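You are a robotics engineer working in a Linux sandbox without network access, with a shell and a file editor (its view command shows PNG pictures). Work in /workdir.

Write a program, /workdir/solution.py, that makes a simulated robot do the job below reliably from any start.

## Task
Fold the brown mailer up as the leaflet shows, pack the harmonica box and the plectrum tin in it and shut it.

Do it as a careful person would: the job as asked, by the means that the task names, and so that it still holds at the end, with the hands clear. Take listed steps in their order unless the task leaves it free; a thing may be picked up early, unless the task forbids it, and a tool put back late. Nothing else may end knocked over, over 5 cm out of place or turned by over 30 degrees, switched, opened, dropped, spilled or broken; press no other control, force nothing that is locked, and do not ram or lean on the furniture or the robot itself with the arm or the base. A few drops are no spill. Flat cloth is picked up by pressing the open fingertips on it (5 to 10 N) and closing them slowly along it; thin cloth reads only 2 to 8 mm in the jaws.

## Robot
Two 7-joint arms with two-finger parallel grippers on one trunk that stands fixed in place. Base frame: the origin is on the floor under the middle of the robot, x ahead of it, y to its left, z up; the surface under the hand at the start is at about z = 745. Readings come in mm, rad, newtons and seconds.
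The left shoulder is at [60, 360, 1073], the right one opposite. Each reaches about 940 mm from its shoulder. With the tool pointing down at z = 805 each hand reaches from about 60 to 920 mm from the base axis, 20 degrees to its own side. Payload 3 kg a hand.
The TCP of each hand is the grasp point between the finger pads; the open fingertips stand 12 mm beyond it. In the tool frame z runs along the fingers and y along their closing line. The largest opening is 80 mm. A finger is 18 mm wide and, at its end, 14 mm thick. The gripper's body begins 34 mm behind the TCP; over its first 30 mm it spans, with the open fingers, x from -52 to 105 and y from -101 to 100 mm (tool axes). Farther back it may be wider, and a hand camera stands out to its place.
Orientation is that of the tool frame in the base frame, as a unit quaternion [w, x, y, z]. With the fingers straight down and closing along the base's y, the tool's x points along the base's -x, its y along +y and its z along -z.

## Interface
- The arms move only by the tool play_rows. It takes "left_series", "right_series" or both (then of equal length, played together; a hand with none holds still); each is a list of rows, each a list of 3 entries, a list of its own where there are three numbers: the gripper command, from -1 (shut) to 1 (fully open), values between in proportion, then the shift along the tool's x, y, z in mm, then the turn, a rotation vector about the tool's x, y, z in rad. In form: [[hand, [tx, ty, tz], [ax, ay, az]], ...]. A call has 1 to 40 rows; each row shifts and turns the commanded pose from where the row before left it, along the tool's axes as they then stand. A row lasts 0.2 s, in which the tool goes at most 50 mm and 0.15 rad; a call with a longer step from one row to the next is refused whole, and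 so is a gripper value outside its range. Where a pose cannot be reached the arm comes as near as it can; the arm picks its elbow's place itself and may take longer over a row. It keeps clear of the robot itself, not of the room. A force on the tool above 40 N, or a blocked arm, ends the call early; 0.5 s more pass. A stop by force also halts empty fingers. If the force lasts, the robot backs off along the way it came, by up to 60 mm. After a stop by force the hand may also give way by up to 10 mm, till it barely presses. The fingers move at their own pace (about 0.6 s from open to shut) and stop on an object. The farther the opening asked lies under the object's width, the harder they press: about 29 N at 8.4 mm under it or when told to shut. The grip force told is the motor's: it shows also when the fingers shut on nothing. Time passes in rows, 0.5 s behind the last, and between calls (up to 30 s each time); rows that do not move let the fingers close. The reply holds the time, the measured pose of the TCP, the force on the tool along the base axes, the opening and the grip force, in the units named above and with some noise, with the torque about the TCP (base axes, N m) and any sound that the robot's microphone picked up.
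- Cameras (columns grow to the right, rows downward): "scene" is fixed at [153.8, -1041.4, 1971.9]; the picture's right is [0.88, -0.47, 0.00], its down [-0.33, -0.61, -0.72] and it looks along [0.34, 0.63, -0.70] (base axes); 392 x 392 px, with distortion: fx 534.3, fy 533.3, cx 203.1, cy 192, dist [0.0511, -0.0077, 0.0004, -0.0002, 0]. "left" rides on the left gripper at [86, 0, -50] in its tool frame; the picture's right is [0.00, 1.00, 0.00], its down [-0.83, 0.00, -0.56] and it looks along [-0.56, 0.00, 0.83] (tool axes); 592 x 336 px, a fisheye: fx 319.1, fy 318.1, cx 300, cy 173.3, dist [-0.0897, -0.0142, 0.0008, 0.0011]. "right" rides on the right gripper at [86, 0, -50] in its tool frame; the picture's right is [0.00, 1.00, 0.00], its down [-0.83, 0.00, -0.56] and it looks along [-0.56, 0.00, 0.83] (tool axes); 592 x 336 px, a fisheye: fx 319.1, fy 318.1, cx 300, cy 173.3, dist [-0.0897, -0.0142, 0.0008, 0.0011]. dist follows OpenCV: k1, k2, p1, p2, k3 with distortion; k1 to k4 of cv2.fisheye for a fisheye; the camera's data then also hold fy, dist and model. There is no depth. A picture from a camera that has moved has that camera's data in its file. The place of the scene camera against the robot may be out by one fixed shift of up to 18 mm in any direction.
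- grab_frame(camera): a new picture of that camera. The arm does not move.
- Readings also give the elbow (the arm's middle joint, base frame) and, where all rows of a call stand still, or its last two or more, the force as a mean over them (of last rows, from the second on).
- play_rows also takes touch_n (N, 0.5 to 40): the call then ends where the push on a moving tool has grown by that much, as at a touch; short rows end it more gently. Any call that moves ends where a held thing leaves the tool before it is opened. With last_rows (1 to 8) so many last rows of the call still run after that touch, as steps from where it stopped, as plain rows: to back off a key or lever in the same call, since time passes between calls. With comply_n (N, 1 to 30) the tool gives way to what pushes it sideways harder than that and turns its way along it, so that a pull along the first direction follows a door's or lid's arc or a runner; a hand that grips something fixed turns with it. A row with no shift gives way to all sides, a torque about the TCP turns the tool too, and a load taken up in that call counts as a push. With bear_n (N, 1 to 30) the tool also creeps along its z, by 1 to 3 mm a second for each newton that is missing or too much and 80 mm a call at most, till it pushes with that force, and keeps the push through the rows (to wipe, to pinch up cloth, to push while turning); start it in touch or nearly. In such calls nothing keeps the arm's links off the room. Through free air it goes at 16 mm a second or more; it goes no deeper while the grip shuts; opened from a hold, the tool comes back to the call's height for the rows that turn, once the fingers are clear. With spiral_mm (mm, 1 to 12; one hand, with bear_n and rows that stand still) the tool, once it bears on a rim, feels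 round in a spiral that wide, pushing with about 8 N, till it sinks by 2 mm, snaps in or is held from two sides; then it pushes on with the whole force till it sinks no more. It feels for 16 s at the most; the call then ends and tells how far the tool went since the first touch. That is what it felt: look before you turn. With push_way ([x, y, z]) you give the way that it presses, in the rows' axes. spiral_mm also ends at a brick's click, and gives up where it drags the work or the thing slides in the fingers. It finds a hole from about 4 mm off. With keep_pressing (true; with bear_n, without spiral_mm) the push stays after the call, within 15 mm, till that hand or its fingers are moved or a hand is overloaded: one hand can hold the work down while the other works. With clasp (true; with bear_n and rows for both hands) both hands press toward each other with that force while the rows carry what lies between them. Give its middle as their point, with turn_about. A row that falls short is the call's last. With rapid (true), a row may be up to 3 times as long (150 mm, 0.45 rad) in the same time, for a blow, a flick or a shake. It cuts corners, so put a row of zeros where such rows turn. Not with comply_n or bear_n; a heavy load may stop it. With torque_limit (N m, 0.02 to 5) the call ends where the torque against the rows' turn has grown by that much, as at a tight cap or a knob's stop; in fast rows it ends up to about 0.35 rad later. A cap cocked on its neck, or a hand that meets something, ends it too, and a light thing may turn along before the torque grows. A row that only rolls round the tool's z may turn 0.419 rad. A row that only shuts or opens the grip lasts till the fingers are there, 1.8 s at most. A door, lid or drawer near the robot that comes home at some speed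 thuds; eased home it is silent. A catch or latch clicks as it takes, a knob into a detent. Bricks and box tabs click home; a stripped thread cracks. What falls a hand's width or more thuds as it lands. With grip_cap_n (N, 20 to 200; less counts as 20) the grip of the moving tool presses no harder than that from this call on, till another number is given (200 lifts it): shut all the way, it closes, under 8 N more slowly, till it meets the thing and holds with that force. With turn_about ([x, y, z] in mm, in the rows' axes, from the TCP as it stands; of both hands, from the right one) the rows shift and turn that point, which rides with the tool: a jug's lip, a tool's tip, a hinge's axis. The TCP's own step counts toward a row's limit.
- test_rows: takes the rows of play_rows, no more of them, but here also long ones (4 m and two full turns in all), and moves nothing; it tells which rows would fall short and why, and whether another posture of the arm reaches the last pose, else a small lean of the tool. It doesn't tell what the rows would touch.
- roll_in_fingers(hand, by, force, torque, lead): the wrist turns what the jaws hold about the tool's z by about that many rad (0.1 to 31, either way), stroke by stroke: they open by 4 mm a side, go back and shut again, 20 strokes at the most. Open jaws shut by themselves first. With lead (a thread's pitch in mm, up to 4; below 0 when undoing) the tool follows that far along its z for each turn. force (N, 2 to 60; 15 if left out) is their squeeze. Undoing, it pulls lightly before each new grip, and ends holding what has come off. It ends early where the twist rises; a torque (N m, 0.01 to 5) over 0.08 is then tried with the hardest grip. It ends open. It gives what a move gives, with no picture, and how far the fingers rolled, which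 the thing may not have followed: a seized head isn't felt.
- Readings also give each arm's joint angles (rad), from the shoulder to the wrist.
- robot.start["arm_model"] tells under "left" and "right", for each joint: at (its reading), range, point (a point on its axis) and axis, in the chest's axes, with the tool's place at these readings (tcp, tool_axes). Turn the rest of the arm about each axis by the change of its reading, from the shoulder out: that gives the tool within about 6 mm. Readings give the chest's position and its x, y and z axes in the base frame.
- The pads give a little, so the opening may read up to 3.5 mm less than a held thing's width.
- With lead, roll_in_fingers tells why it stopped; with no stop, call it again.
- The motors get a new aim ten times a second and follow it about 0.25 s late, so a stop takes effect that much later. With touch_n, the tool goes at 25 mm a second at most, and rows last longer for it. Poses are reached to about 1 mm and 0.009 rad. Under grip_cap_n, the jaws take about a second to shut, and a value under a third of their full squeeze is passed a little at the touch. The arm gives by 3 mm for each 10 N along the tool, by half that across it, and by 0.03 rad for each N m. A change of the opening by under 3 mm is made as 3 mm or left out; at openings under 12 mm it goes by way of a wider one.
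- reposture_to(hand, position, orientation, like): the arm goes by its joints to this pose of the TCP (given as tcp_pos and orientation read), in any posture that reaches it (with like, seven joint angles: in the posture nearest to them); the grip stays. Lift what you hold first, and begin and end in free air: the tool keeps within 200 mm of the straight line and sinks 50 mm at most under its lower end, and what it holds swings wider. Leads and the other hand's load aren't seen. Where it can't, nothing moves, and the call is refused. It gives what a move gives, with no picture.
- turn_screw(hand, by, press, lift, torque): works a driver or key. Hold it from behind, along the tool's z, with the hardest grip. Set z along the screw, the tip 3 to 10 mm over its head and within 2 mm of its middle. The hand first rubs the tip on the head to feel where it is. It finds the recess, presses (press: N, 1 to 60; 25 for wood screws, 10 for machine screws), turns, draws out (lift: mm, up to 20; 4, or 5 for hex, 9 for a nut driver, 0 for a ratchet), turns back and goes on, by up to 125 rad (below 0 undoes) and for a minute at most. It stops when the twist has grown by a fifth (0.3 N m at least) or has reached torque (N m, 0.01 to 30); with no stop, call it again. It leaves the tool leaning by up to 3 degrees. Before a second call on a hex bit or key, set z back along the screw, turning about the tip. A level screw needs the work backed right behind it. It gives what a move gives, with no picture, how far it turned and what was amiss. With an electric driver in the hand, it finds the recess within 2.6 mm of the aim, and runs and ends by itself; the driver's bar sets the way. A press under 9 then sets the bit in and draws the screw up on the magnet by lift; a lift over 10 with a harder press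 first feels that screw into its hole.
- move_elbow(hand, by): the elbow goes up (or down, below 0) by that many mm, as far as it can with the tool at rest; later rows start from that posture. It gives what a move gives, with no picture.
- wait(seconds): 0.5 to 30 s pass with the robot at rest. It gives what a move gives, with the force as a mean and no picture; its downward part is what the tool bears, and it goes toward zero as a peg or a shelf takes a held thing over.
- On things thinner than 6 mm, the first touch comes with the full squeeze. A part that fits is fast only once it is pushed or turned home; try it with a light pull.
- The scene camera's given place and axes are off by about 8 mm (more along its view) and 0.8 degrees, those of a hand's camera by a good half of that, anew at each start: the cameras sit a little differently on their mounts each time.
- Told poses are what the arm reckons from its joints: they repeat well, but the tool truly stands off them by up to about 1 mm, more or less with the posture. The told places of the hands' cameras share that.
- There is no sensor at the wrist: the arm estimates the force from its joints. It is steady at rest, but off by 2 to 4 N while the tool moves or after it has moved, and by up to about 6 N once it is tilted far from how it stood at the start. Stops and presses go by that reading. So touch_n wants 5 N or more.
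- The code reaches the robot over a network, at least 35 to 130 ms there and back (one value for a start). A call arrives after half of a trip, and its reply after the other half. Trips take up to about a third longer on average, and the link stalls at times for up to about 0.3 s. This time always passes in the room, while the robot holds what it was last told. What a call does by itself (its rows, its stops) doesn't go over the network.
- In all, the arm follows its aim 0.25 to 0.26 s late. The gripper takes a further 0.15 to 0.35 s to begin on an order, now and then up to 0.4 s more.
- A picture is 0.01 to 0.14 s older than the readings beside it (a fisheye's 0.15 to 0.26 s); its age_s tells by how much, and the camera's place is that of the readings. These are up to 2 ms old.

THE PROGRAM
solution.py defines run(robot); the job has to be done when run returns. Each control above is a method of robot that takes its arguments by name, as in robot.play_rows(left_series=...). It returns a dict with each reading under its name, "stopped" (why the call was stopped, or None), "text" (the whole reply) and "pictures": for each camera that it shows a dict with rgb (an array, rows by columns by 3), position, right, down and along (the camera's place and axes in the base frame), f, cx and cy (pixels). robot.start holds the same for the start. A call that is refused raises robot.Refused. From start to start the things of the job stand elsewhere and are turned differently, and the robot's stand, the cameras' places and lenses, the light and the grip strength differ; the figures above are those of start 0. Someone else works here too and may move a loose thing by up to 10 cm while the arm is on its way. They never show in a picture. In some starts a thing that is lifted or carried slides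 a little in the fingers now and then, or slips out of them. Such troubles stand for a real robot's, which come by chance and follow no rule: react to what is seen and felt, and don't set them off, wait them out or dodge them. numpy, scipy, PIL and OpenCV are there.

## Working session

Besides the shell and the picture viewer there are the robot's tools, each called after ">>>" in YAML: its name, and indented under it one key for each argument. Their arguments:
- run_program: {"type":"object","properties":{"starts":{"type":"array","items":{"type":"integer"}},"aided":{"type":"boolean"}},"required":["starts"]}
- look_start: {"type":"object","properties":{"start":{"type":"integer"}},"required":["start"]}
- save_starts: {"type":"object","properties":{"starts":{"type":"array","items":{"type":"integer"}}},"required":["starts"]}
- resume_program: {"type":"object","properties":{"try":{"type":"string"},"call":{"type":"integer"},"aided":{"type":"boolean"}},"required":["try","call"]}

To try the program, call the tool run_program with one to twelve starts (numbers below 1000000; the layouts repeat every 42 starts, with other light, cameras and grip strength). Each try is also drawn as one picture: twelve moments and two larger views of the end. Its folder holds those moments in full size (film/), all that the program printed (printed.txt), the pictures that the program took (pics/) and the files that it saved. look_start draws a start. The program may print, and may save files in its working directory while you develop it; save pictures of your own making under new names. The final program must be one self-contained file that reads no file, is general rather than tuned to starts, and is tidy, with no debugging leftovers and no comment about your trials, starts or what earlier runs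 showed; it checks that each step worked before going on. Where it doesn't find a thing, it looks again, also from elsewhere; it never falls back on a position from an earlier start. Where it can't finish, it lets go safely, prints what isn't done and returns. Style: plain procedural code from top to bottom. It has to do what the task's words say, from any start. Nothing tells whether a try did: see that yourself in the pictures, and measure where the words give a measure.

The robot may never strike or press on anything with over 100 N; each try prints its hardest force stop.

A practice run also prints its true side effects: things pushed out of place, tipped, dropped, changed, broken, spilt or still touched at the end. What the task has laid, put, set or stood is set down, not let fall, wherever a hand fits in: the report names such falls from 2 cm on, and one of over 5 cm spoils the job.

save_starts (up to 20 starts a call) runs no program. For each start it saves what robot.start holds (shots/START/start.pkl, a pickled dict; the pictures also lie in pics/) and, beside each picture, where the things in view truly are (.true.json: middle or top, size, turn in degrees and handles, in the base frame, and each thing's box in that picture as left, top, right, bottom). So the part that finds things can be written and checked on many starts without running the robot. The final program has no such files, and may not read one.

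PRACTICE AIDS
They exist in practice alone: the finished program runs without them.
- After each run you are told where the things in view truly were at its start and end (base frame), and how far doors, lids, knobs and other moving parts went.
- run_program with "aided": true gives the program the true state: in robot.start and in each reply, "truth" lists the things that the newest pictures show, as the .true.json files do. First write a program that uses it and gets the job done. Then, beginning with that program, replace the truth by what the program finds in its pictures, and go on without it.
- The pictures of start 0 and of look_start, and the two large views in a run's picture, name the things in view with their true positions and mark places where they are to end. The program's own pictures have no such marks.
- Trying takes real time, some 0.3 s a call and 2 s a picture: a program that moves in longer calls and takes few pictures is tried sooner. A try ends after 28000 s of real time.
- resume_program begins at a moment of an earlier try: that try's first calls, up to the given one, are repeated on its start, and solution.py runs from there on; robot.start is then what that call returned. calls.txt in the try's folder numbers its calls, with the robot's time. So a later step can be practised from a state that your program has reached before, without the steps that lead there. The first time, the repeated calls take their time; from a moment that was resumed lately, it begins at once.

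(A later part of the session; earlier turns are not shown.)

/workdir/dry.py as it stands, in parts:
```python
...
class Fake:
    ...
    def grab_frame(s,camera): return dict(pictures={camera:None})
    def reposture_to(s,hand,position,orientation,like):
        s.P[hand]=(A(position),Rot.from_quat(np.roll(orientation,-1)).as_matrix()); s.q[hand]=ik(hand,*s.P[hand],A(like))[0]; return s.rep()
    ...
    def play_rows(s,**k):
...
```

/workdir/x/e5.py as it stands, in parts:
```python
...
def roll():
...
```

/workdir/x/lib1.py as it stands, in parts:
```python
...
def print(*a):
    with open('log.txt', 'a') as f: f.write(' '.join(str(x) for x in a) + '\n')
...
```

```bash
cd /workdir && cat geo.py dev.py dry.py; cat go lg an
```

```text
"""offline geometry: blank model, hand model, clearances, drawing"""
import numpy as np, cv2
from scipy.spatial.transform import Rotation as Rot
A=lambda x: np.array(x,float)
def rx(a): return Rot.from_euler('x',a,degrees=True).as_matrix()
def ry(a): return Rot.from_euler('y',a,degrees=True).as_matrix()
def rz(a): return Rot.from_euler('z',a,degrees=True).as_matrix()
def cs(a): return np.cos(np.radians(a)),np.sin(np.radians(a))
def ori(az,pitch=0,roll=0): return rz(az)@np.diag([1.,-1,-1])@ry(-pitch)@rx(roll)
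def rect(x0,x1,y0,y1): return [(x0,y0),(x1,y0),(x1,y1),(x0,y1)]
ear=[(85,59.5),(133,59.5),(136,62.5),(136,101),(112,116),(85,116)]
wing=[(77+d,122+46*(d/53)**2) for d in np.linspace(0,53,7)]+[(130,203),(77,222)]
tuck=[(-72,229.5),(72,229.5)]+[(52+20*cs(a)[0],266+20*cs(a)[1]) for a in (0,30,60,90)]+[(-52+20*cs(a)[0],266+20*cs(a)[1]) for a in (90,120,150,180)]
# name: parent, hinge point, axis, outline
PAN={'floor':(None,None,None,rect(-88,88,-56.5,56.5)),
 'F':('floor',(0,-56.5),(-1,0),rect(-85,85,-119,-56.5)),'B':('floor',(0,56.5),(1,0),rect(-85,85,56.5,120)),
 'L':('B',(0,120),(1,0),rect(-77,77,120,229.5)),'T':('L',(0,229.5),(1,0),tuck)}
for n,s in (('r',1),('l',-1)):
    m=lambda P,t=1:[(s*x,t*y) for x,y in P]
    PAN[n+'fe']=('F',(85*s,0),(0,-s),m(ear,-1)); PAN[n+'be']=('B',(85*s,0),(0,-s),m(ear)); PAN[n+'w']=('L',(77*s,0),(0,-s),m(wing))
    PAN[n+'o']=('floor',(88*s,0),(0,-s),m(rect(88,151.5,-58,58))); PAN[n+'t']=(n+'o',(151.5*s,0),(0,-s),m(rect(151.5,158,-53,53)))
    PAN[n+'i']=(n+'t',(158*s,0),(0,-s),m([(158,-53),(218.3,-50),(218.3,50),(158,53)]))
def poses(ang):
    T={}
    for n,(par,h,ax,_) in PAN.items():
        if par is None: T[n]=(np.eye(3),A([0,0,1.5])); continue
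        Q=Rot.from_rotvec(A([*ax,0])*np.radians(ang.get(n,0))).as_matrix(); h=A([*h,0]); R,t=T[par]
        T[n]=(R@Q,t+R@(h-Q@h))
    return T
def pt(ang,n,x,y,z=0): R,t=poses(ang)[n]; return R@A([x,y,z])+t
def hexa(x,y0,y1,z,x2=None,y02=None,y12=None):
    a=[(x[0],y0,z[0]),(x[1],y0,z[0]),(x[1],y1,z[0]),(x[0],y1,z[0])]
    x2=x2 or x; y02=y0 if y02 is None else y02; y12=y1 if y12 is None else y12
    return A(a+[(x2[0],y02,z[1]),(x2[1],y02,z[1]),(x2[1],y12,z[1]),(x2[0],y12,z[1])])
FACES=[(0,1,2,3),(4,5,6,7),(0,1,5,4),(1,2,6,5),(2,3,7,6),(3,0,4,7)]
def parts(g):
    h=g/2; P={}
    for n,s in (('+',1),('-',-1)):
        P['tip'+n]=hexa((-8.8,8.8),s*h,s*(h+13.2),(12,-6))
        P['fl'+n]=hexa((-8.8,8.8),s*h,s*(h+14),(-6,-20),(-10.5,10.5),s*h,s*(h+26))
        P['ba'+n]=hexa((-10.5,10.5),s*h,s*(h+26),(-20,-34))
    P['body']=hexa((-22,22),-100,100,(-34,-48),(-29,29)); P['body2']=hexa((-29,29),-101,101,(-48,-100)); P['box']=hexa((-52,-28),-17,17,(-40,-85))
    P['cam']=hexa((75,105),-22,22,(-40,-75)); P['brk']=hexa((28,85),-15,15,(-60,-100))
    P['wr']=hexa((-40,40),-40,40,(-100,-150)); P['wr2']=hexa((-48,48),-48,48,(-150,-260))
    return P
_c={}
def cloud(g):
    g=round(g,1)
    if g not in _c:
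        out={}
        for n,V in parts(g).items():
            pts=[]; st=2 if n[:2] in('ti','fl','ba') else 4
            for f in FACES:
                a,b,c,d=V[list(f)]; u=np.linspace(0,1,int(np.linalg.norm(b-a)/st)+2)[:,None,None]; v=np.linspace(0,1,int(np.linalg.norm(d-a)/st)+2)[None,:,None]
                pts.append(((a*(1-u)+b*u)*(1-v)+(d*(1-u)+c*u)*v).reshape(-1,3))
            out[n]=np.vstack(pts)
        _c[g]=out
    return _c[g]
def H(p,R,tip=(0,0,12),g=80): return (A(p)-R@A(tip),R,g)
def polyd(P,poly):
    poly=A(poly); a=poly; b=np.roll(poly,-1,0); e=b-a; d=P[:,None]-a
    t=np.clip((d*e).sum(-1)/(e*e).sum(-1),0,1); dist=np.linalg.norm(d-t[...,None]*e,axis=-1).min(1)
    cr=e[:,0]*d[...,1]-e[:,1]*d[...,0]
    return np.where((cr>=0).all(1)|(cr<=0).all(1),0,dist)
def clear(hand,ang,lim=8,other=None):
    p,R,g=hand; T=poses(ang); out={}
    for n,C in cloud(g).items():
        C=C@R.T+p
        if C[:,2].min()<lim: out[n,'table']=C[:,2].min()
        for k,(Q,t) in T.items():
            L=(C-t)@Q; poly=A(PAN[k][3]); lo,hi=poly.min(0)-lim,poly.max(0)+lim
            L=L[(np.abs(L[:,2])<lim+1.5)&(L[:,0]>lo[0])&(L[:,0]<hi[0])&(L[:,1]>lo[1])&(L[:,1]<hi[1])]
            if len(L):
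                d2=polyd(L[:,:2],poly); dz=np.abs(L[:,2])-1.5
                d=np.where(d2>0,np.hypot(d2,np.maximum(dz,0)),dz).min()
                if d<lim: out[n,k]=d
    return out
def handgap(h1,h2):
    from scipy.spatial import cKDTree
    C=[np.vstack(list(cloud(g).values()))[::3]@R.T+p for p,R,g in (h1,h2)]
    return cKDTree(C[0]).query(C[1])[0].min()
def show(tag,hand,ang,lim=8,other=None):
    c=clear(hand,ang,lim); s=' '.join('%s/%s=%.0f'%(*k,v) for k,v in sorted(c.items(),key=lambda x:x[1]))
    if other is not None: s+=' | gap %.0f'%handgap(hand,other)
    print(tag,s)
def draw(hands,ang,az=-60,el=25,sc=1.0,size=(380,330),c=(20,20,90)):
    V=rz(-az-90); V=rx(el-90)@V
    polys=[]
    for k,(Q,t) in poses(ang).items():
        poly=A(PAN[k][3]); m=poly.mean(0)
        for a,b in zip(poly,np.roll(poly,-1,0)):
            for w0,w1 in ((0,.5),(.5,1)):
                tri=A([m+(a-m)*w0,m+(a-m)*w1,m+(b-m)*w1,m+(b-m)*w0]); polys.append((np.c_[tri,np.zeros(4)]@Q.T+t,(215,170,110),[1] if w1==1 else [],Q[:,2]))
    for (p,R,g),col in zip(hands,((120,160,255),(120,220,140))):
        for n,Vv in parts(g).items():
            Vv=Vv@R.T+p
            for f in FACES:
                q=Vv[list(f)]; nn=np.cross(q[1]-q[0],q[3]-q[0]); polys.append((q,col,[0,1,2,3],nn/np.linalg.norm(nn)))
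    im=np.full((size[1],size[0],3),255,np.uint8); zb=np.full(im.shape[:2],-1e9); yy,xx=np.mgrid[:size[1],:size[0]]
    for q,col,ed,nn in polys:
        s=(q-A(c))@V.T; uv=np.c_[size[0]/2+s[:,0]*sc,size[1]/2-s[:,1]*sc]; n=V@nn
        m=np.zeros(im.shape[:2],np.uint8); cv2.fillPoly(m,[np.round(uv).astype(np.int32)],1)
        for e in ed: cv2.line(m,tuple(np.round(uv[e]).astype(int)),tuple(np.round(uv[(e+1)%4]).astype(int)),2)
        z=np.full(zb.shape,s[:,2].mean()) if abs(n[2])<.05 else s[0,2]-(n[0]*((xx-size[0]/2)/sc-s[0,0])+n[1]*((size[1]/2-yy)/sc-s[0,1]))/n[2]
        z=np.clip(z,s[:,2].min(),s[:,2].max())+(m==2)*1.5
        k=(m>0)&(z>zb); zb[k]=z[k]; im[k]=A(col)*(.55+.45*abs(n@A([.3,.6,.74]))); im[k&(m==2)]=40
    return im
import cv2, numpy as np, pickle, json
def project(c, P):
    P=np.asarray(P,float); d=P-np.asarray(c['position'])
    x=d@np.asarray(c['right']); y=d@np.asarray(c['down']); z=d@np.asarray(c['along'])
    k=c['dist']
    if c['model']=='fisheye':
        r=np.hypot(x,y)+1e-9; t=np.arctan2(r,z); t2=t*t
        s=t*(1+t2*(k[0]+t2*(k[1]+t2*(k[2]+t2*k[3]))))/r
        u=x*s; v=y*s; ok=t<1.2
    else:
        ok=z>1; z=np.maximum(z,1); x=x/z;y=y/z; r2=x*x+y*y; s=1+r2*(k[0]+r2*(k[1]+r2*k[4]))
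        u=x*s+2*k[2]*x*y+k[3]*(r2+2*x*x); v=y*s+k[2]*(r2+2*y*y)+2*k[3]*x*y
    return np.stack([np.where(ok,u*c['f']+c['cx'],-1e3),np.where(ok,v*c['fy']+c['cy'],-1e3)],-1)
def ortho(c,o,ex,ey,w,h,interp=cv2.INTER_CUBIC):
    u,v=np.meshgrid(np.arange(w),np.arange(h))
    P=np.asarray(o)+u[...,None]*np.asarray(ex)+v[...,None]*np.asarray(ey)
    m=project(c,P).astype(np.float32)
    return cv2.remap(c['rgb'],m[...,0],m[...,1],interp)
def save(n,im): cv2.imwrite('/workdir/v/'+n+'.png',np.ascontiguousarray(im[...,::-1]) if im.ndim==3 else im)
def grid(ims,n):
    h=max(i.shape[0] for i in ims); w=max(i.shape[1] for i in ims)
    ims=[np.pad(i,((0,h-i.shape[0]),(0,w-i.shape[1]),(0,0))) for i in ims]
    ims=ims+[np.zeros_like(ims[0])]*((-len(ims))%n)
    return np.vstack([np.hstack(ims[r:r+n]) for r in range(0,len(ims),n)])
def loadpic(path):
    c=json.load(open(path[:-4]+'.json')); c['rgb']=cv2.imread(path)[...,::-1].copy(); return c
"""dry.py x y stage...: runs solution stages on a kinematic stand-in; reports joint limits, hand gap, arm gap"""
import sys,os,glob; sys.path.insert(0,'/workdir'); os.chdir('/tmp')
from kin import *
import geo
def segd(a,b,c,d):
    t=np.linspace(0,1,6)[:,None]; return np.linalg.norm((a+t*(b-a))[:,None]-(c+t*(d-c))[None],axis=-1).min()
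class Fake:
    Refused=Exception
    def __init__(s,c):
        s.q={h:MD[h][0].copy() for h in MD}; s.P={h:fk(h,s.q[h])[:2] for h in MD}; s.g={h:80 for h in MD}; s.t=0; s.c=list(c)+[746]; s.w=[]; s.start=s.rep()
    def rep(s):
        r=dict(time_s=s.t,heard='click',stopped=None,text='',truth=[dict(name='brown mailer',centre=s.c,yaw=-90,tilt=0),dict(name='plectrum tin',centre=[643,-279,754],yaw=-165,tilt=0,size=0),dict(name='harmonica box',centre=[599,212,756],yaw=-110,tilt=0,size=0)])
        for h in MD:
            q=Rot.from_matrix(s.P[h][1]).as_quat(); r.update({h+'_tcp_pos':s.P[h][0],h+'_orientation':np.roll(q,1),h+'_wrist_force':[0,0,0],h+'_grip_width':s.g[h],h+'_gripper_force':0,h+'_joint angles':s.q[h],h+'_elbow':fk(h,s.q[h])[2][3]})
        return r
    def grab_frame(s,camera): return dict(pictures={camera:None})
    def reposture_to(s,hand,position,orientation,like):
        s.P[hand]=(A(position),Rot.from_quat(np.roll(orientation,-1)).as_matrix()); s.q[hand]=ik(hand,*s.P[hand],A(like))[0]; return s.rep()
    def wait(s,seconds): return s.rep()
    def play_rows(s,**k):
        rows={h:k[h+'_series'] for h in MD if h+'_series' in k}
        for i in range(len(next(iter(rows.values())))):
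            s.t+=.2; w=[]
            for h in rows:
                g,d,a=rows[h][i]; p,R=s.P[h]; s.P[h]=(p+R@A(d),R@Rot.from_rotvec(a).as_matrix()); s.g[h]=round(40*g+40)
                s.q[h],e=ik(h,*s.P[h],s.q[h],14); rg=MD[h][1]; m=np.minimum(s.q[h]-rg[:,0],rg[:,1]-s.q[h])
                s.w.append((h[0]+'j',m.min(),m.argmin()+1,i)); s.w.append(('err',-e,h[0],i))
            pts={h:fk(h,s.q[h])[2] for h in MD}; L={h:[(pts[h][3],pts[h][5]),(pts[h][5],pts[h][6]),(pts[h][6],s.P[h][0]-s.P[h][1][:,2]*100)] for h in MD}
            s.w.append(('arms',segd(*L['left'][0],*L['right'][0]),'',i))
            s.w.append(('armz',min(pts[h][k][2] for h in MD for k in (5,))-745,'',i))
            if np.linalg.norm(s.P['left'][0]-s.P['right'][0])<300: s.w.append(('hands',handgap(*[(*s.P[h],s.g[h]) for h in MD]),'',i))
        return s.rep()
src=''.join(open(f).read() for f in ['/workdir/x/lib1.py']+sorted(glob.glob('/workdir/x/s?.py'))); ns={}; exec(src,ns)
rb=Fake((float(sys.argv[1]),float(sys.argv[2]))); NOM=dict(B=26,F=64,L=0,T=0)
def status(say='',hands=None):
    out=[]
    for k,lim in (('lj',.15),('rj',.15),('err',-4),('arms',250),('hands',20),('armz',160)):
        v=[x for x in rb.w if x[0]==k]
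        if v and min(x[1] for x in v)<lim: x=min(v,key=lambda x:x[1]); out.append('%s%s=%.2f@%d'%(k,x[2],x[1],x[3]))
    if out: print('  ',say,' '.join(out))
    rb.w=[]
ns.update(elbow=lambda *a:None,status=status,need=lambda *a:None,ang=lambda k:NOM.get(k,90),print=print)
ns['init'](rb)
for a in sys.argv[3:]:
    if a[0].isdigit(): rb.c[:2]=map(float,a.split(',')); ns['note'](rb.rep()); continue
    if a[:3]=='ear': NOM['B']=70
    print(a); ns['G'].sg=-1 if a[-1]=='-' else 1; ns['frame'](); ns[a.rstrip('-')](); status('end')
#!/bin/bash
# go stage[-] ... : build solution.py that runs these stages (trailing - = mirrored)
L=""; for s in "$@"; do if [[ $s == *- ]]; then L="$L(${s%-}, -1), "; else L="$L($s, 1), "; fi; done
cat /workdir/x/lib1.py /workdir/x/s?.py > /workdir/solution.py; echo "def run(robot): stages(robot, [$L])" >> /workdir/solution.py
python3 -c "import ast;ast.parse(open('/workdir/solution.py').read())"
#!/usr/bin/env python3
import sys,glob,re
a=sys.argv[1:]
ds=sorted(glob.glob('/workdir/runs/*'))
if a and not a[0].isdigit(): sel=[d for d in ds if a[0] in d]
else:
    last=ds[-1].split('/')[-1][:3]
    sel=[d for d in ds if d.split('/')[-1].startswith(last)]
    if a: sel=[d for d in sel if d.endswith('start'+a[0])]
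for d in sel:
    print('==',d)
    try: print(open(d+'/log.txt').read())
    except Exception as e: print(e)
    try: print(''.join(open(d+'/printed.txt').readlines()[-8:]))
    except Exception: pass
#!/usr/bin/env python3
"""an RUN i [j...]: post-hoc clearances of recorded states; an RUN -d az el i j ...: draw"""
import sys,glob,pickle; sys.path.insert(0,'/workdir')
from geo import *; import dev
d=[x for x in sorted(glob.glob('/workdir/runs/*')) if sys.argv[1] in x][-1]; rec=pickle.load(open(d+'/rec.pkl','rb'))
def mat(q): return Rot.from_quat([q[1],q[2],q[3],q[0]]).as_matrix()
def state(i):
    s=rec[i]; m=s['T']['brown mailer']; Q=rz(m['yaw']); T=s['T']
    if m['tilt']>0 and all(k in T for k in ('front wall','left outer wall')):
        ex=Q[:,0]; a=A(T['front wall']['axis']); b=A(T['left outer wall']['axis']); a*=np.sign(a@Q[:,0]); b*=np.sign(b@Q[:,1]); u,_,vt=np.linalg.svd(np.c_[a,b,np.cross(a,b)]); Q=u@vt
    o=A(m['centre'])+[0,0,.5]-Q@A([0,0,1.5])
    return [(Q.T@(A(s['r'][h+'_tcp_pos'])-o),Q.T@mat(s['r'][h+'_orientation']),max(0,round(s['r'][h+'_grip_width']))) for h in ('left','right')],s['ang']
a=sys.argv[2:]
if a[0]=='-d':
    ims=[]
    for i in map(int,a[3:]):
        hs,ang=state(i); im=draw(hs,ang,float(a[1]),float(a[2]),size=(340,300),c=(20,0,80),sc=.9); cv2.putText(im,'%d %s'%(i,rec[i]['say']),(3,14),0,.45,(255,0,0)); ims.append(im)
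    dev.save('a',dev.grid(ims,3))
else:
    for i in map(int,a):
        hs,ang=state(i)
        for n,h in zip('LR',hs): show('%d %s %s'%(i,n,np.round(h[0]+h[1][:,2]*12)),h,ang,5,hs[0] if n=='R' else None)
```

View /workdir/start0/pics/000_scene.png

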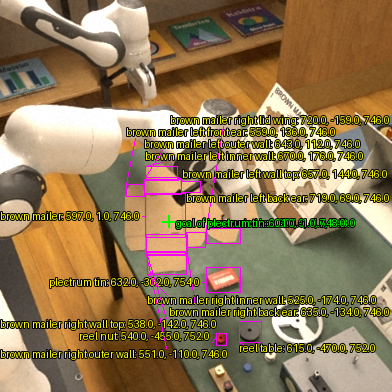

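```bash
cd /workdir && ls runs | tail -25; ls runs/039_start198 runs/039_start198/pics | head -40; cat kin.py; python3 -c "
import pickle
L=pickle.load(open('layouts.pkl','rb'))
print(type(L)); 
for k,v in L[30].items(): 
    if 'ear' in k or 'wall' in k or 'wing' in k: continue
    print(k,v)
"
```

```text
018_start198
018_start30
018_start72
019_start198
020_start198
021_start198
022_start198
023_start198
024_start198
025_start198
026_start198
027_start198
028_start198
029_start198
030_start198
031_start198
032_start198
033_start198
034_start198
035_start198
036_start198
037_start198
038_start198
039_start198
040_start198
runs/039_start198:
calls.txt
film
film.png
log.txt
printed.txt
rec.pkl
solution.py
import numpy as np,pickle
from geo import *
S=pickle.load(open('/workdir/shots/30/start.pkl','rb')); M=S['arm_model']; CH=A(S['chest position'])
def model(h):
    m=M[h]; return A(m['at']),A(m['range']),A(m['point'])+CH,A(m['axis']),A(m['tcp'])+CH,A(m['tool_axes'])
def rod(a,t):
    K=A([[0,-a[2],a[1]],[a[2],0,-a[0]],[-a[1],a[0],0]]); return np.eye(3)+np.sin(t)*K+(1-np.cos(t))*K@K
MD={h:model(h) for h in ('left','right')}
def fk(h,q):
    at,rg,P,AX,tcp,TA=MD[h]; R=np.eye(3); t=np.zeros(3); ps=[]; axs=[]
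    for i in range(7):
        ps.append(R@P[i]+t); axs.append(R@AX[i]); Q=rod(AX[i]/np.linalg.norm(AX[i]),q[i]-at[i]); t=t+R@(P[i]-Q@P[i]); R=R@Q
    return R@tcp+t,R@TA.T,A(ps),A(axs)
def ik(h,p,R,q=None,it=60):
    at,rg=MD[h][:2]; q=at.copy() if q is None else q.copy(); mid=rg.mean(1); hw=(rg[:,1]-rg[:,0])/2
    for k in range(it):
        pc,Rc,ps,axs=fk(h,q); e=np.r_[(p-pc)/300,Rot.from_matrix(R@Rc.T).as_rotvec()]
        J=np.r_[np.cross(axs,pc-ps).T/300,axs.T]; Ji=J.T@np.linalg.inv(J@J.T+1e-3*np.eye(6)); x=(q-mid)/hw
        d=Ji@e+(np.eye(7)-Ji@J)@(-.1*x**7)*(k<it-8); d*=min(1,.3/np.abs(d).max()); q=np.clip(q+d,rg[:,0]+.02,rg[:,1]-.02)
    return q,np.linalg.norm(e[:3])*300+np.linalg.norm(e[3:])*100
def reach(h,hand,c=(490,0),q=None):
    p,R,g=hand; Q=rz(-90); q,e=ik(h,A([*c,745])+Q@p,Q@R,q); rg=MD[h][1]; m=np.minimum(q-rg[:,0],rg[:,1]-q)
    return q,'err%.0f j%d:%.2f q=%s'%(e,m.argmin()+1,m.min(),np.round(q,1))
if __name__=='__main__':
    for h in MD: print(MD[h][1].tolist(), np.round(MD[h][2]).tolist()); print(fk(h,MD[h][0])[:2])
def swing(h,p,R,q):
    """walk the self-motion both ways; returns list of q"""
    out=[]; rg=MD[h][1]
    for sg in (-1,1):
        qq=q.copy(); prev=None; L=[]
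        for k in range(200):
            pc,Rc,ps,axs=fk(h,qq); J=np.r_[np.cross(axs,pc-ps).T/300,axs.T]; n=np.linalg.svd(J)[2][-1]
            n=n*(np.sign(n@prev) if prev is not None else sg); prev=n; e=np.r_[(p-pc)/300,Rot.from_matrix(R@Rc.T).as_rotvec()]
            qq=qq+.04*n+np.linalg.pinv(J)@e
            if (qq<rg[:,0]).any() or (qq>rg[:,1]).any(): break
            L.append(qq.copy())
        out=L[::-1] if sg<0 else out+L
    return out
<class 'dict'>
brown mailer {'name': 'brown mailer', 'centre': [469.0, 6.0, 746.0], 'size': [176.0, 113.0, 3.0], 'yaw': -92.0, 'tilt': 0, 'foot_top_z': [745.0, 748.0], 'box': [23, -44, 164, 92]}
harmonica box {'name': 'harmonica box', 'centre': [598.0, 214.0, 756.0], 'size': [105.0, 34.0, 22.0], 'yaw': -112.0, 'tilt': 0, 'foot_top_z': [745.0, 767.0], 'box': [185, 72, 286, 139]}
brown mailer inside {'name': 'brown mailer inside', 'top': [473.0, 6.0, 748.0], 'size': [132.0, 86.0], 'yaw': -92.0}
plectrum tin {'name': 'plectrum tin', 'centre': [643.0, -279.0, 754.0], 'size': [79.0, 51.0, 19.0], 'yaw': -165.0, 'tilt': 0, 'foot_top_z': [745.0, 764.0], 'box': [2, 128, 28, 173]}
reel table {'name': 'reel table', 'centre': [465.0, -420.0, 752.0], 'size': [54.0, 54.0, 14.0], 'yaw': -90.0, 'tilt': 0, 'foot_top_z': [745.0, 759.0]}
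empty reel {'name': 'empty reel', 'centre': [590.0, -452.0, 750.0], 'size': [127.0, 125.0, 11.0], 'yaw': -90.0, 'tilt': 0, 'foot_top_z': [745.0, 756.0], 'box': [-13, 113, 1, 161]}
reel nut {'name': 'reel nut', 'centre': [390.0, -405.0, 752.0], 'size': [27.0, 27.0, 15.0], 'yaw': -90.0, 'tilt': 0, 'foot_top_z': [745.0, 760.0]}
guide roller {'name': 'guide roller', 'centre': [475.0, -500.0, 754.0], 'size': [25.0, 25.0, 18.0], 'yaw': -90.0, 'tilt': 0, 'foot_top_z': [745.0, 763.0]}ls: cannot access 'runs/039_start198/pics': No such file or directory
```

View /workdir/runs/040_start198/film.png

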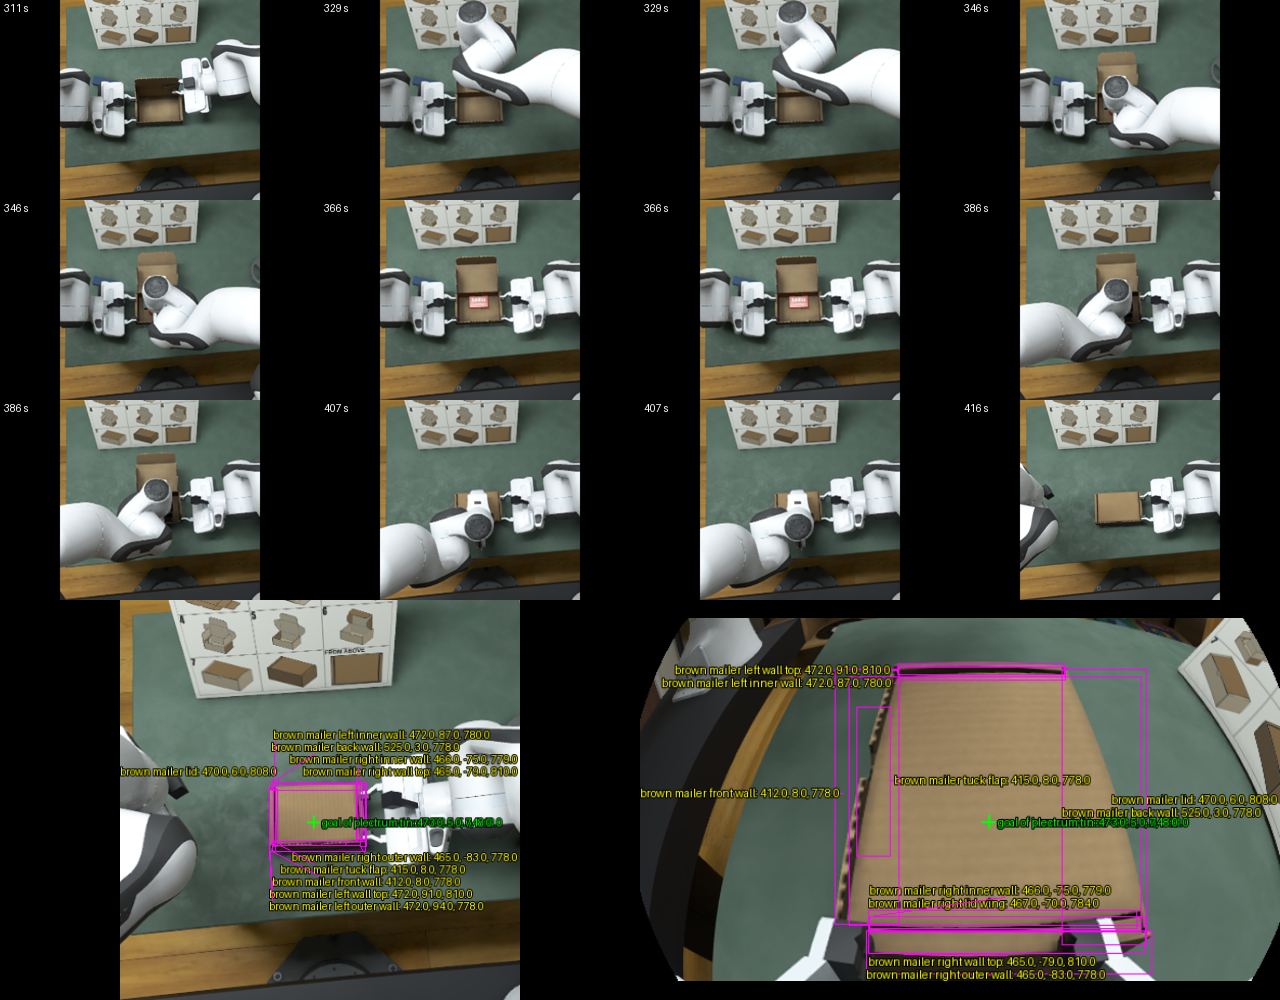

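```bash
cd /workdir && for n in 025 028 029 032; do echo == $n; cat runs/${n}_start198/log.txt | cut -c1-150 | head -70; done
```

```text
== 025
0 31s pushed |l F1,0,1 e-1,0,-3 > B=22 M1,111,1 y0 t0
#### end back 1 t=30.6 B=22 T=1
1 38s hold |l F0,-5,16 > 
2 40s under |r F2,1,2 > 
3 42s to 65 |r F1,1,1 > B=60 L=7 M0,0,3 y0 t1
4 43s to 110 |r F3,1,1 > B=106 M0,-1,4 y0 t2
5 45s to 155 |r F2,0,3 > B=137 lbe=-3 L=26 T=3
6 46s to 165 |r F2,1,3 > lbe=-5 L=38
7 47s to 172 |r F1,0,2 > L=47
STOP B=139 not in 150..185
== 028
0 35s tipped |l F0,-1,0 |r F2,0,1 > B=22 M0,5,22 y0 t23
1 37s in |r F1,0,1 >  M0,5,22 y0 t23
2 39s grip |r F2,1,3 w3.1 > F=43 M-1,-11,12 y0 t12
3 41s F90 |r F0,0,1 w2.9 > F=86 M0,2,3 y0 t3
4 43s F125 |r F0,0,0 w2.9 > F=122 M0,3,3 y0 t2
5 48s open |r F1,-1,1 > F=61
6 50s F off |r F0,0,0 > 
#### end front 1 t=49.5 F=61 B=24 T=1
7 57s hold |l F-2,-3,14 > 
8 58s under |r F3,0,2 > 
9 62s to 110 |r F2,2,1 > B=105 L=8 M1,-2,3 y0 t1
10 63s to 140 |r F2,0,3 > B=135 M1,-2,1 y0 t0
11 64s to 146 |r F0,2,3 > B=137 lbe=-2 L=15 M1,-2,1 y0 t0
12 65s to 152 |r F1,1,2 > lbe=-4 L=21 M1,-2,1 y0 t0
13 69s B off |r F3,1,2 > B=72 lbe=-1 L=7
#### end over_b 1 t=69.3 F=61 B=72 lbe=-1 rbe=-1 L=7 T=2
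14 74s behind |r F1,1,0 > 
15 76s ear 30 |r F3,2,0 > B=82 rbe=26
16 78s ear 60 |r F4,1,0 > B=79 rbe=57
17 79s ear 90 |r F3,1,1 > rbe=89
18 81s ear 120 |r F2,-1,1 > B=68 rbe=121
19 82s ear 135 |r F2,0,2 > B=65 rbe=135
20 83s ear 150 |r F2,-2,3 > B=62 rbe=149
21 84s ear 165 |r F2,-1,2 > B=59 rbe=163
22 89s ear off |r F1,0,1 > rbe=83
#### end ear_b 1 t=88.9 F=61 B=59 lbe=-1 rbe=83 L=6 T=1
23 92s before |r F2,-1,1 > 
24 93s ear 30 |r F2,-2,1 > F=66 rfe=24 M0,4,1 y1 t0
25 95s ear 60 |r F2,0,1 > F=68 rfe=55 M0,4,1 y1 t0
26 96s ear 90 |r F3,-1,2 > rfe=90 M0,5,1 y1 t0
27 97s ear 120 |r F1,0,1 > F=58 rfe=123 M0,4,1 y1 t0
28 98s ear 135 |r F1,1,1 > F=55 rfe=138 M0,4,1 y1 t0
29 99s ear 150 |r F0,1,1 > rfe=154 M0,4,1 y1 t0
30 100s ear 165 |r F1,1,2 > rfe=170 M0,4,1 y1 t0
31 104s ear off |r F1,-1,0 > rfe=87 M0,3,1 y1 t0
#### end ear_f 1 t=104.1 F=53 B=59 rfe=87 lbe=-1 rbe=83 L=6 T=1
32 113s hold |r F2,-5,17 > 
#### end swap -1 t=113.4 F=52 B=59 rfe=87 lbe=-1 rbe=83 L=6 T=1
   !! ['stopped in row 15 (left hand): the force on the tool passed its limit at 40 N (the readings are from']
33 117s stopped behind |l F0,-2,3 e-67,1,-5 > 
STOP stopped in row 15 (left hand): the force on the tool passed 
== 029
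0 117s behind |l F0,-1,0 > F=52 B=59 rfe=87 rbe=83 L=6
1 120s ear 60 |l F-2,0,0 > B=75 lbe=57
2 122s ear 120 |l F-1,-2,0 > B=66 lbe=122
3 124s ear 155 |l F-2,-3,1 > B=60 lbe=158
4 129s ear off |l F0,-2,-1 > lbe=81
#### end ear_b -1 t=128.9 F=52 B=60 rfe=87 lbe=81 rbe=83 L=6 T=1
5 132s before |l F-2,-1,1 > 
6 134s ear 60 |l F-2,-2,1 > F=70 lfe=56 M-1,3,1 y-1 t0
7 136s ear 120 |l F-2,-1,0 > F=55 lfe=127 M-1,2,1 y-1 t0
8 137s ear 150 |l F-1,0,1 > lfe=156 M-1,2,1 y-1 t0
9 140s ear off |l F0,-2,0 > lfe=80 M-1,2,1 y-1 t0
#### end ear_f -1 t=140.5 F=54 B=60 lfe=80 rfe=87 lbe=81 rbe=83 L=6 T=1
10 150s hold |l F-3,-5,14 > 
#### end swap 1 t=149.9 F=52 B=60 lfe=80 rfe=87 lbe=81 rbe=83 L=6 T=1
11 156s B up |r F3,1,1 e0,-2,-4 > B=92
12 160s B off |r F-1,1,1 e0,-2,-5 > B=73
#### end push_b 1 t=159.6 F=52 B=73 lfe=80 rfe=87 lbe=81 rbe=83 L=7 T=1
13 167s grip |l F-2,4,12 e1,3,1 w3.1 > F=77 B=71 M0,-17,1 y1 t0
#### end hold_f 1 t=166.8 F=77 B=71 lfe=80 rfe=87 lbe=81 rbe=83 L=6 T=1
14 169s tilt |l F-2,-1,1 e1,0,-4 w2.9 |r F1,0,1 e-1,-1,-5 > F=79 lo=9 lt=2 M-4,-2,20 y0 t11
15 170s under |r F6,2,0 e1,-1,-5 >  M-6,-2,19 y0 t10
16 172s down |l F-3,-3,1 e0,0,-4 w2.9 > F=89 lo=1 ro=12 rt=9 ri=8 M-1,0,2 y0 t1
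17 174s up 45 |r F3,1,1 e0,-2,-5 > ro=34 rt=11 ri=10 M-1,0,2 y0 t1
18 176s up 90 |r F1,-1,1 e0,-2,-5 > rfe=89 rbe=88 ro=86 rt=7 ri=6 M0,0,2 y0 t1
#### end roll_up 1 t=175.8 F=89 B=69 lfe=80 rfe=89 lbe=81 rbe=88 lt=1 ro=86 rt=7 ri=6 L=6 T=1
19 179s over 45 |r F2,1,2 e0,-2,-4 > rbe=94 ro=90 rt=35 ri=14 M-1,0,2 y0 t1
20 180s over 90 |r F3,-1,4 e0,-1,-3 > rbe=100 rt=59 ri=35 M-1,1,2 y0 t1
21 182s over 120 |r F1,0,4 > rbe=95 rt=43 ri=79 M-1,1,2 y0 t1
   !! ['right hand : row 1 (row 1:  meet the other arm; short by 6.0 mm and 0.052 rad)']
22 183s stopped over 135 |r F2,0,4 e2,-2,10 > rbe=90 ro=88 ri=82 M-1,1,2 y0 t1
STOP None
== 032
0 117s behind |l F0,-1,0 > F=52 B=59 rfe=87 rbe=83
1 120s ear 60 |l F-2,0,0 > B=79 lbe=59
2 122s ear 120 |l F-1,-1,0 > B=68 lbe=122 L=6
3 124s ear 176 |l F0,-2,1 elb296,-166 > B=55 lbe=172
4 130s ear off |l F0,0,0 elb346,-166 > lbe=89
#### end ear_b -1 t=129.5 F=52 B=55 rfe=87 lbe=89 rbe=83 L=6
5 132s before |l F0,-1,0 elb264,-166 > 
6 135s ear 60 |l F-1,-2,1 elb322,-164 > F=69 lfe=56
7 136s ear 120 |l F-1,-1,1 elb292,-164 > F=56 lfe=124
8 138s ear 150 |l F0,-1,0 elb261,-164 > F=54 lfe=154
9 141s ear off |l F0,-1,0 elb335,-164 > lfe=78
#### end ear_f -1 t=141.0 F=54 B=55 lfe=78 rfe=87 lbe=89 rbe=83 L=6
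   home left [ 0.  -0.1  0.2  2.6  0.   0.7  0.2] [  97.1  343.  1397.1] 1.8s
10 148s at F |l F0,-2,1 elb261,-163 > F=76
11 149s r34 |l F-2,-1,1 elb259,-163 > 
12 150s r32 |l F0,-2,1 elb260,-163 > 
13 151s r30 |l F0,-3,4 elb259,-163 > 
14 153s grip |l F0,2,2 w2.9 elb258,-163 > F=81
   home right [ 0.  -0.1  0.2  2.7  0.   0.6  0.2] [ 105.  -344.1 1396. ] 2.9s
15 166s B up |r F2,1,1 > B=90
16 167s F92 |l F0,-1,4 w2.9 > F=91
17 171s B off |r F-1,0,0 > B=84
#### end hold_f 1 t=171.3 F=91 B=84 lfe=78 rfe=87 lbe=89 rbe=83 L=6 T=1
18 173s tilt |l F1,-3,7 w2.9 |r F1,0,1 > lo=14 M-3,0,22 y-1 t14
19 174s under |r F1,1,1 >  M-3,0,22 y-1 t14
20 176s down |l F0,-1,7 w2.9 > lo=1 ro=15 rt=8 ri=7
21 178s up 45 |r F1,0,1 > ro=37
22 180s up 90 |r F1,1,1 > rfe=89 rbe=88 ro=85 rt=7 ri=6
#### end roll_up 1 t=179.9 F=91 B=83 lfe=78 rfe=89 lbe=89 rbe=88 ro=85 rt=7 ri=6 L=6 T=1
23 183s over 45 |r F2,1,3 > rbe=90 ro=90 rt=28 ri=14
24 185s over 90 |r F1,1,3 > rt=71 ri=12
25 186s over 120 |r F1,-1,3 > rt=83 ri=31
26 188s over 135 |r F0,1,2 elb272,-237 > rt=88 ri=43
27 189s close 34 |r F-1,0,1 elb272,-229 > rt=90 ri=56
28 190s close 26 |r F1,1,1 elb272,-230 > ri=64
29 192s close 18 |r F-1,-1,0 w20.2 elb272,-233 > rt=89 ri=75
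30 194s pinch |r F-1,-2,3 w15.8 elb271,-236 > rt=78 ri=92 M2,0,1 y0 t0
31 195s ease |r F-1,-1,2 w16.1 elb271,-232 > 
32 197s palm 24 |r F1,-1,8 e-1,0,4 w16.1 elb272,-232 > 
33 198s palm 22 |r F-2,-2,9 e-1,0,5 w16.3 elb271,-231 > 
34 199s palm 20 |r F-2,-2,10 e-1,0,5 w16.6 elb271,-231 > 
35 201s pinch |r F3,-2,11 e1,0,5 w9.4 elb272,-231 > rt=70 ri=110
36 202s open |r F0,0,0 elb271,-231 > 
37 205s off |r F-1,0,0 > 
38 207s F free |l F-1,-1,1 > F=82
#### end roll_over 1 t=207.1 F=82 B=83 lfe=78 rfe=90 lbe=89 rbe=90 ro=90 rt=70 ri=109 L=6 T=1
```

```bash
mkdir -p /workdir/p && cd /workdir/p && cat > 1_base.py <<'EOF'
"""Fold the brown mailer, pack the harmonica box and the plectrum tin in it, and shut it.

Lengths are in mm and angles in degrees. Moves are given in the mailer's frame: the origin lies on
the table under the middle of its floor, X points to its right wall, Y to its lid and Z up. Each
step is written for the right side, where the right hand is the worker and the left the holder;
S.side = -1 mirrors it. A step that fails raises RuntimeError.
"""
from types import SimpleNamespace

import cv2
import numpy as np
from scipy.spatial.transform import Rotation

TABLE = 745.0
HANDS = ("left", "right")
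ROW_TIME = 0.2
STIFFNESS = 2.7                                     # N for each mm that a hand is aimed into a thing
ELBOW_UP = [-0.4, 0.6, 0.7, 2.2, -0.5, 0.6, 0.7]    # a posture that keeps the two wrists apart
FINGERTIPS = (0, 0, 12)                             # points of the tool frame
TCP = (0, 0, 0)
FINGER = 13.2                                       # thickness of a fingertip

S = SimpleNamespace()                               # what is known of the robot and the things


# ---------------------------------------------------------------- geometry

def cos_sin(degrees):
    return np.cos(np.radians(degrees)), np.sin(np.radians(degrees))


def wrap(degrees, period=360):
    return (degrees + period / 2) % period - period / 2


def spin(axis, degrees):
    """Rotation matrix about a unit vector."""
    x, y, z = axis
    cross = np.array([[0, -z, y], [z, 0, -x], [-y, x, 0]], float)
    c, s = cos_sin(degrees)
    return np.eye(3) + s * cross + (1 - c) * cross @ cross


def rx(degrees):
    return spin((1, 0, 0), degrees)


def ry(degrees):
    return spin((0, 1, 0), degrees)


def rz(degrees):
    return spin((0, 0, 1), degrees)


def aim(azimuth, pitch=0, roll=0):
    """Tool axes with the fingers down and the camera toward the azimuth.

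    Pitch leans the hand's body toward the camera, roll along the closing line.
    """
    return rz(azimuth) @ np.diag([1.0, -1, -1]) @ ry(-pitch) @ rx(roll)


def set_frame(x, y, yaw):
    S.origin, S.yaw, S.axes = np.array([x, y, TABLE]), yaw, rz(yaw)


def local(x, y):
    """A place on the table in the frame of the present step."""
    return (S.axes.T @ (np.array([x, y, TABLE]) - S.origin))[:2] * [S.side, 1]


# ---------------------------------------------------------------- moving the hands

def worker():
    return "right" if S.side > 0 else "left"


def holder():
    return "left" if S.side > 0 else "right"


def at(place, axes, point=FINGERTIPS, jaw=None, speed=None):
    """Waypoint that brings a point of the tool to a place; the jaws open to `jaw` on the way."""
    mirror = np.diag([S.side, 1, 1])
    tcp = S.origin + S.axes @ mirror @ (np.array(place, float) - axes @ point)
    return dict(tcp=tcp, axes=S.axes @ mirror @ axes @ np.diag([1, S.side, 1]), jaw=jaw, speed=speed)


def by(hand, shift=(0, 0, 0), jaw=None, speed=None):
    """Waypoint at a shift from where the hand is aimed now."""
    now = S.aimed[hand]
    tcp = now["tcp"] + S.axes @ (np.array(shift, float) * [S.side, 1, 1])
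    return dict(tcp=tcp, axes=now["axes"], jaw=jaw, speed=speed)


def measured(hand):
    axes = Rotation.from_quat(np.roll(S.reading[hand + "_orientation"], -1)).as_matrix()
    return dict(tcp=np.array(S.reading[hand + "_tcp_pos"], float), axes=axes)


def opening(hand):
    return S.reading[hand + "_grip_width"]


def load(hand):
    """How hard the hand presses down."""
    return S.reading[hand + "_wrist_force"][2]


def note(reply):
    S.reading = reply
    S.clicks += str(reply.get("heard")).count("click")


def count_rows(hand, path, speed):
    """How many rows each leg of a path takes."""
    counts, last = [], S.aimed[hand]
    for point in path:
        stride = (point["speed"] or speed) * ROW_TIME
        shift = np.linalg.norm(point["tcp"] - last["tcp"])
        turn = Rotation.from_matrix(last["axes"].T @ point["axes"]).magnitude()
        counts.append(max(1, int(np.ceil(max(shift / stride, turn / min(0.14, stride / 150)) - 1e-6))))
        last = point
    return counts


def make_rows(hand, path, counts):
    rows = []
    for point, count in zip(path, counts):
        last = S.aimed[hand]
        if point["jaw"] is not None:
            S.jaw[hand] = float(point["jaw"])
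        shift = (point["tcp"] - last["tcp"]) / count
        turn = Rotation.from_matrix(last["axes"].T @ point["axes"]).as_rotvec() / count
        for i in range(count):
            axes = last["axes"] @ Rotation.from_rotvec(turn * i).as_matrix()
            rows.append([S.jaw[hand] / 40 - 1, (axes.T @ shift).tolist(), turn.tolist()])
        S.aimed[hand] = dict(tcp=point["tcp"], axes=point["axes"])
    return rows


def move(work=None, hold=None, speed=200, rest=0, may_stop=False, **options):
    """Take the worker and the holder along their waypoints, then stand still for `rest` rows.

    Paths with equally many waypoints keep in step. Returns whether the end was reached.
    """
    paths = {hand: [path] if isinstance(path, dict) else path
             for hand, path in ((worker(), work), (holder(), hold)) if path}
    counts = {hand: count_rows(hand, path, speed) for hand, path in paths.items()}
    if len(counts) == 2 and len(counts["left"]) == len(counts["right"]):
        counts = dict.fromkeys(HANDS, np.maximum(counts["left"], counts["right"]))
    rows = {hand: make_rows(hand, path, counts[hand]) for hand, path in paths.items()}
    total = max(map(len, rows.values())) + rest
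    for hand in rows:
        rows[hand] += [[S.jaw[hand] / 40 - 1, [0, 0, 0], [0, 0, 0]]] * (total - len(rows[hand]))
    for first in range(0, total, 40):
        note(S.robot.play_rows(**{hand + "_series": rows[hand][first:first + 40] for hand in rows}, **options))
        if S.reading["stopped"] or any("out of reach" in key for key in S.reading):
            for hand in rows:
                S.aimed[hand] = measured(hand)
            if may_stop:
                return False
            raise RuntimeError("a move was cut short: %s" % (S.reading["stopped"] or "out of reach"))
    return True


def settle(hand):
    """With the hand at rest in free air, drop any offset between its aim and its place."""
    now, aimed = measured(hand), S.aimed[hand]
    if np.linalg.norm(now["tcp"] - aimed["tcp"]) > 1.5:
        aimed["tcp"] = now["tcp"]
    if Rotation.from_matrix(now["axes"].T @ aimed["axes"]).magnitude() > 0.02:
        aimed["axes"] = now["axes"]


def reposture(hand, point):
    """Go to a waypoint in free air and arrive with the elbow up."""
    orientation = np.roll(Rotation.from_matrix(point["axes"]).as_quat(), 1)
    note(S.robot.reposture_to(hand=hand, position=point["tcp"].tolist(),
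                              orientation=orientation.tolist(), like=ELBOW_UP))
    S.aimed[hand] = dict(tcp=point["tcp"], axes=point["axes"])
    settle(hand)


def bear_down(force):
    """Lower the holder from 7 mm above the card until it presses on it with the force, and stay."""
    hand = holder()
    free = load(hand)
    move(hold=by(hand, (0, 0, -7 - 0.6 * force / STIFFNESS)), speed=10, rest=2)
    for _ in range(3):
        missing = force - (load(hand) - free)
        if abs(missing) < 2.5:
            return
        move(hold=by(hand, (0, 0, -np.clip(missing / STIFFNESS, -3, 3))), speed=8, rest=2)
    if abs(force - (load(hand) - free)) > 6:
        raise RuntimeError("the holding hand does not bear on the mailer")


def begin(robot):
    S.robot, S.reading, S.clicks, S.side = robot, robot.start, 0, 1
    S.aimed = {hand: measured(hand) for hand in HANDS}
    S.jaw = dict.fromkeys(HANDS, 80.0)
    set_frame(500, 0, -90)


EOF
cat > /workdir/x/survey.py <<'EOF'
import pickle
def run(robot):
    begin(robot); out = [dict(hand=h, pic=robot.start['pictures'][h], truth=robot.start.get('truth')) for h in HANDS]
    for place, az, pitch in (((170, -70, 370), -100, -6), ((230, 60, 300), 5, 0), ((190, -30, 300), -30, 0), ((150, 0, 200), -60, 0)):
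        w = at(place, aim(az, pitch)); S.side = -1; h = at(place, aim(az, pitch)); S.side = 1
        move(w, h, rest=2)
        for hand in HANDS:
            r = robot.grab_frame(camera=hand)
            out.append(dict(hand=hand, pic=r['pictures'][hand], truth=r.get('truth'), reading={k: v for k, v in S.reading.items() if k.startswith(hand)}, aimed=dict(S.aimed[hand])))
    pickle.dump(out, open('views.pkl', 'wb'))
EOF
cd /workdir && cat p/1_base.py x/survey.py > solution.py && python3 -c "
import pickle
L=pickle.load(open('layouts.pkl','rb'))
for k in range(42):
    m=L[k]['brown mailer']; print(k,[int(v) for v in m['centre'][:2]],int(m['yaw']),end=' | ')
"
```

```text
0 [597, 1] -113 | 1 [513, 23] -100 | 2 [567, -18] -81 | 3 [449, 72] -65 | 4 [568, -50] -65 | 5 [491, 12] -121 | 6 [577, -133] -83 | 7 [567, 53] -96 | 8 [504, 62] -71 | 9 [551, 119] -86 | 10 [578, -31] -97 | 11 [596, 87] 131 | 12 [510, 62] -74 | 13 [510, -28] -76 | 14 [531, 37] 16 | 15 [530, 52] -92 | 16 [510, 97] -120 | 17 [565, 7] -108 | 18 [519, -75] -70 | 19 [562, 29] -130 | 20 [491, 61] -66 | 21 [416, -54] -99 | 22 [632, -165] -104 | 23 [543, -5] -96 | 24 [581, 8] -81 | 25 [553, 25] -116 | 26 [427, 162] -104 | 27 [536, 157] -78 | 28 [600, -9] 50 | 29 [591, -112] -89 | 30 [469, 6] -92 | 31 [569, 24] -93 | 32 [538, 157] -78 | 33 [499, -9] -116 | 34 [522, -55] -120 | 35 [579, 69] -110 | 36 [592, -18] -88 | 37 [551, -89] -74 | 38 [469, 18] -86 | 39 [442, -113] -89 | 40 [547, -68] -89 | 41 [454, -133] -98 | 
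```

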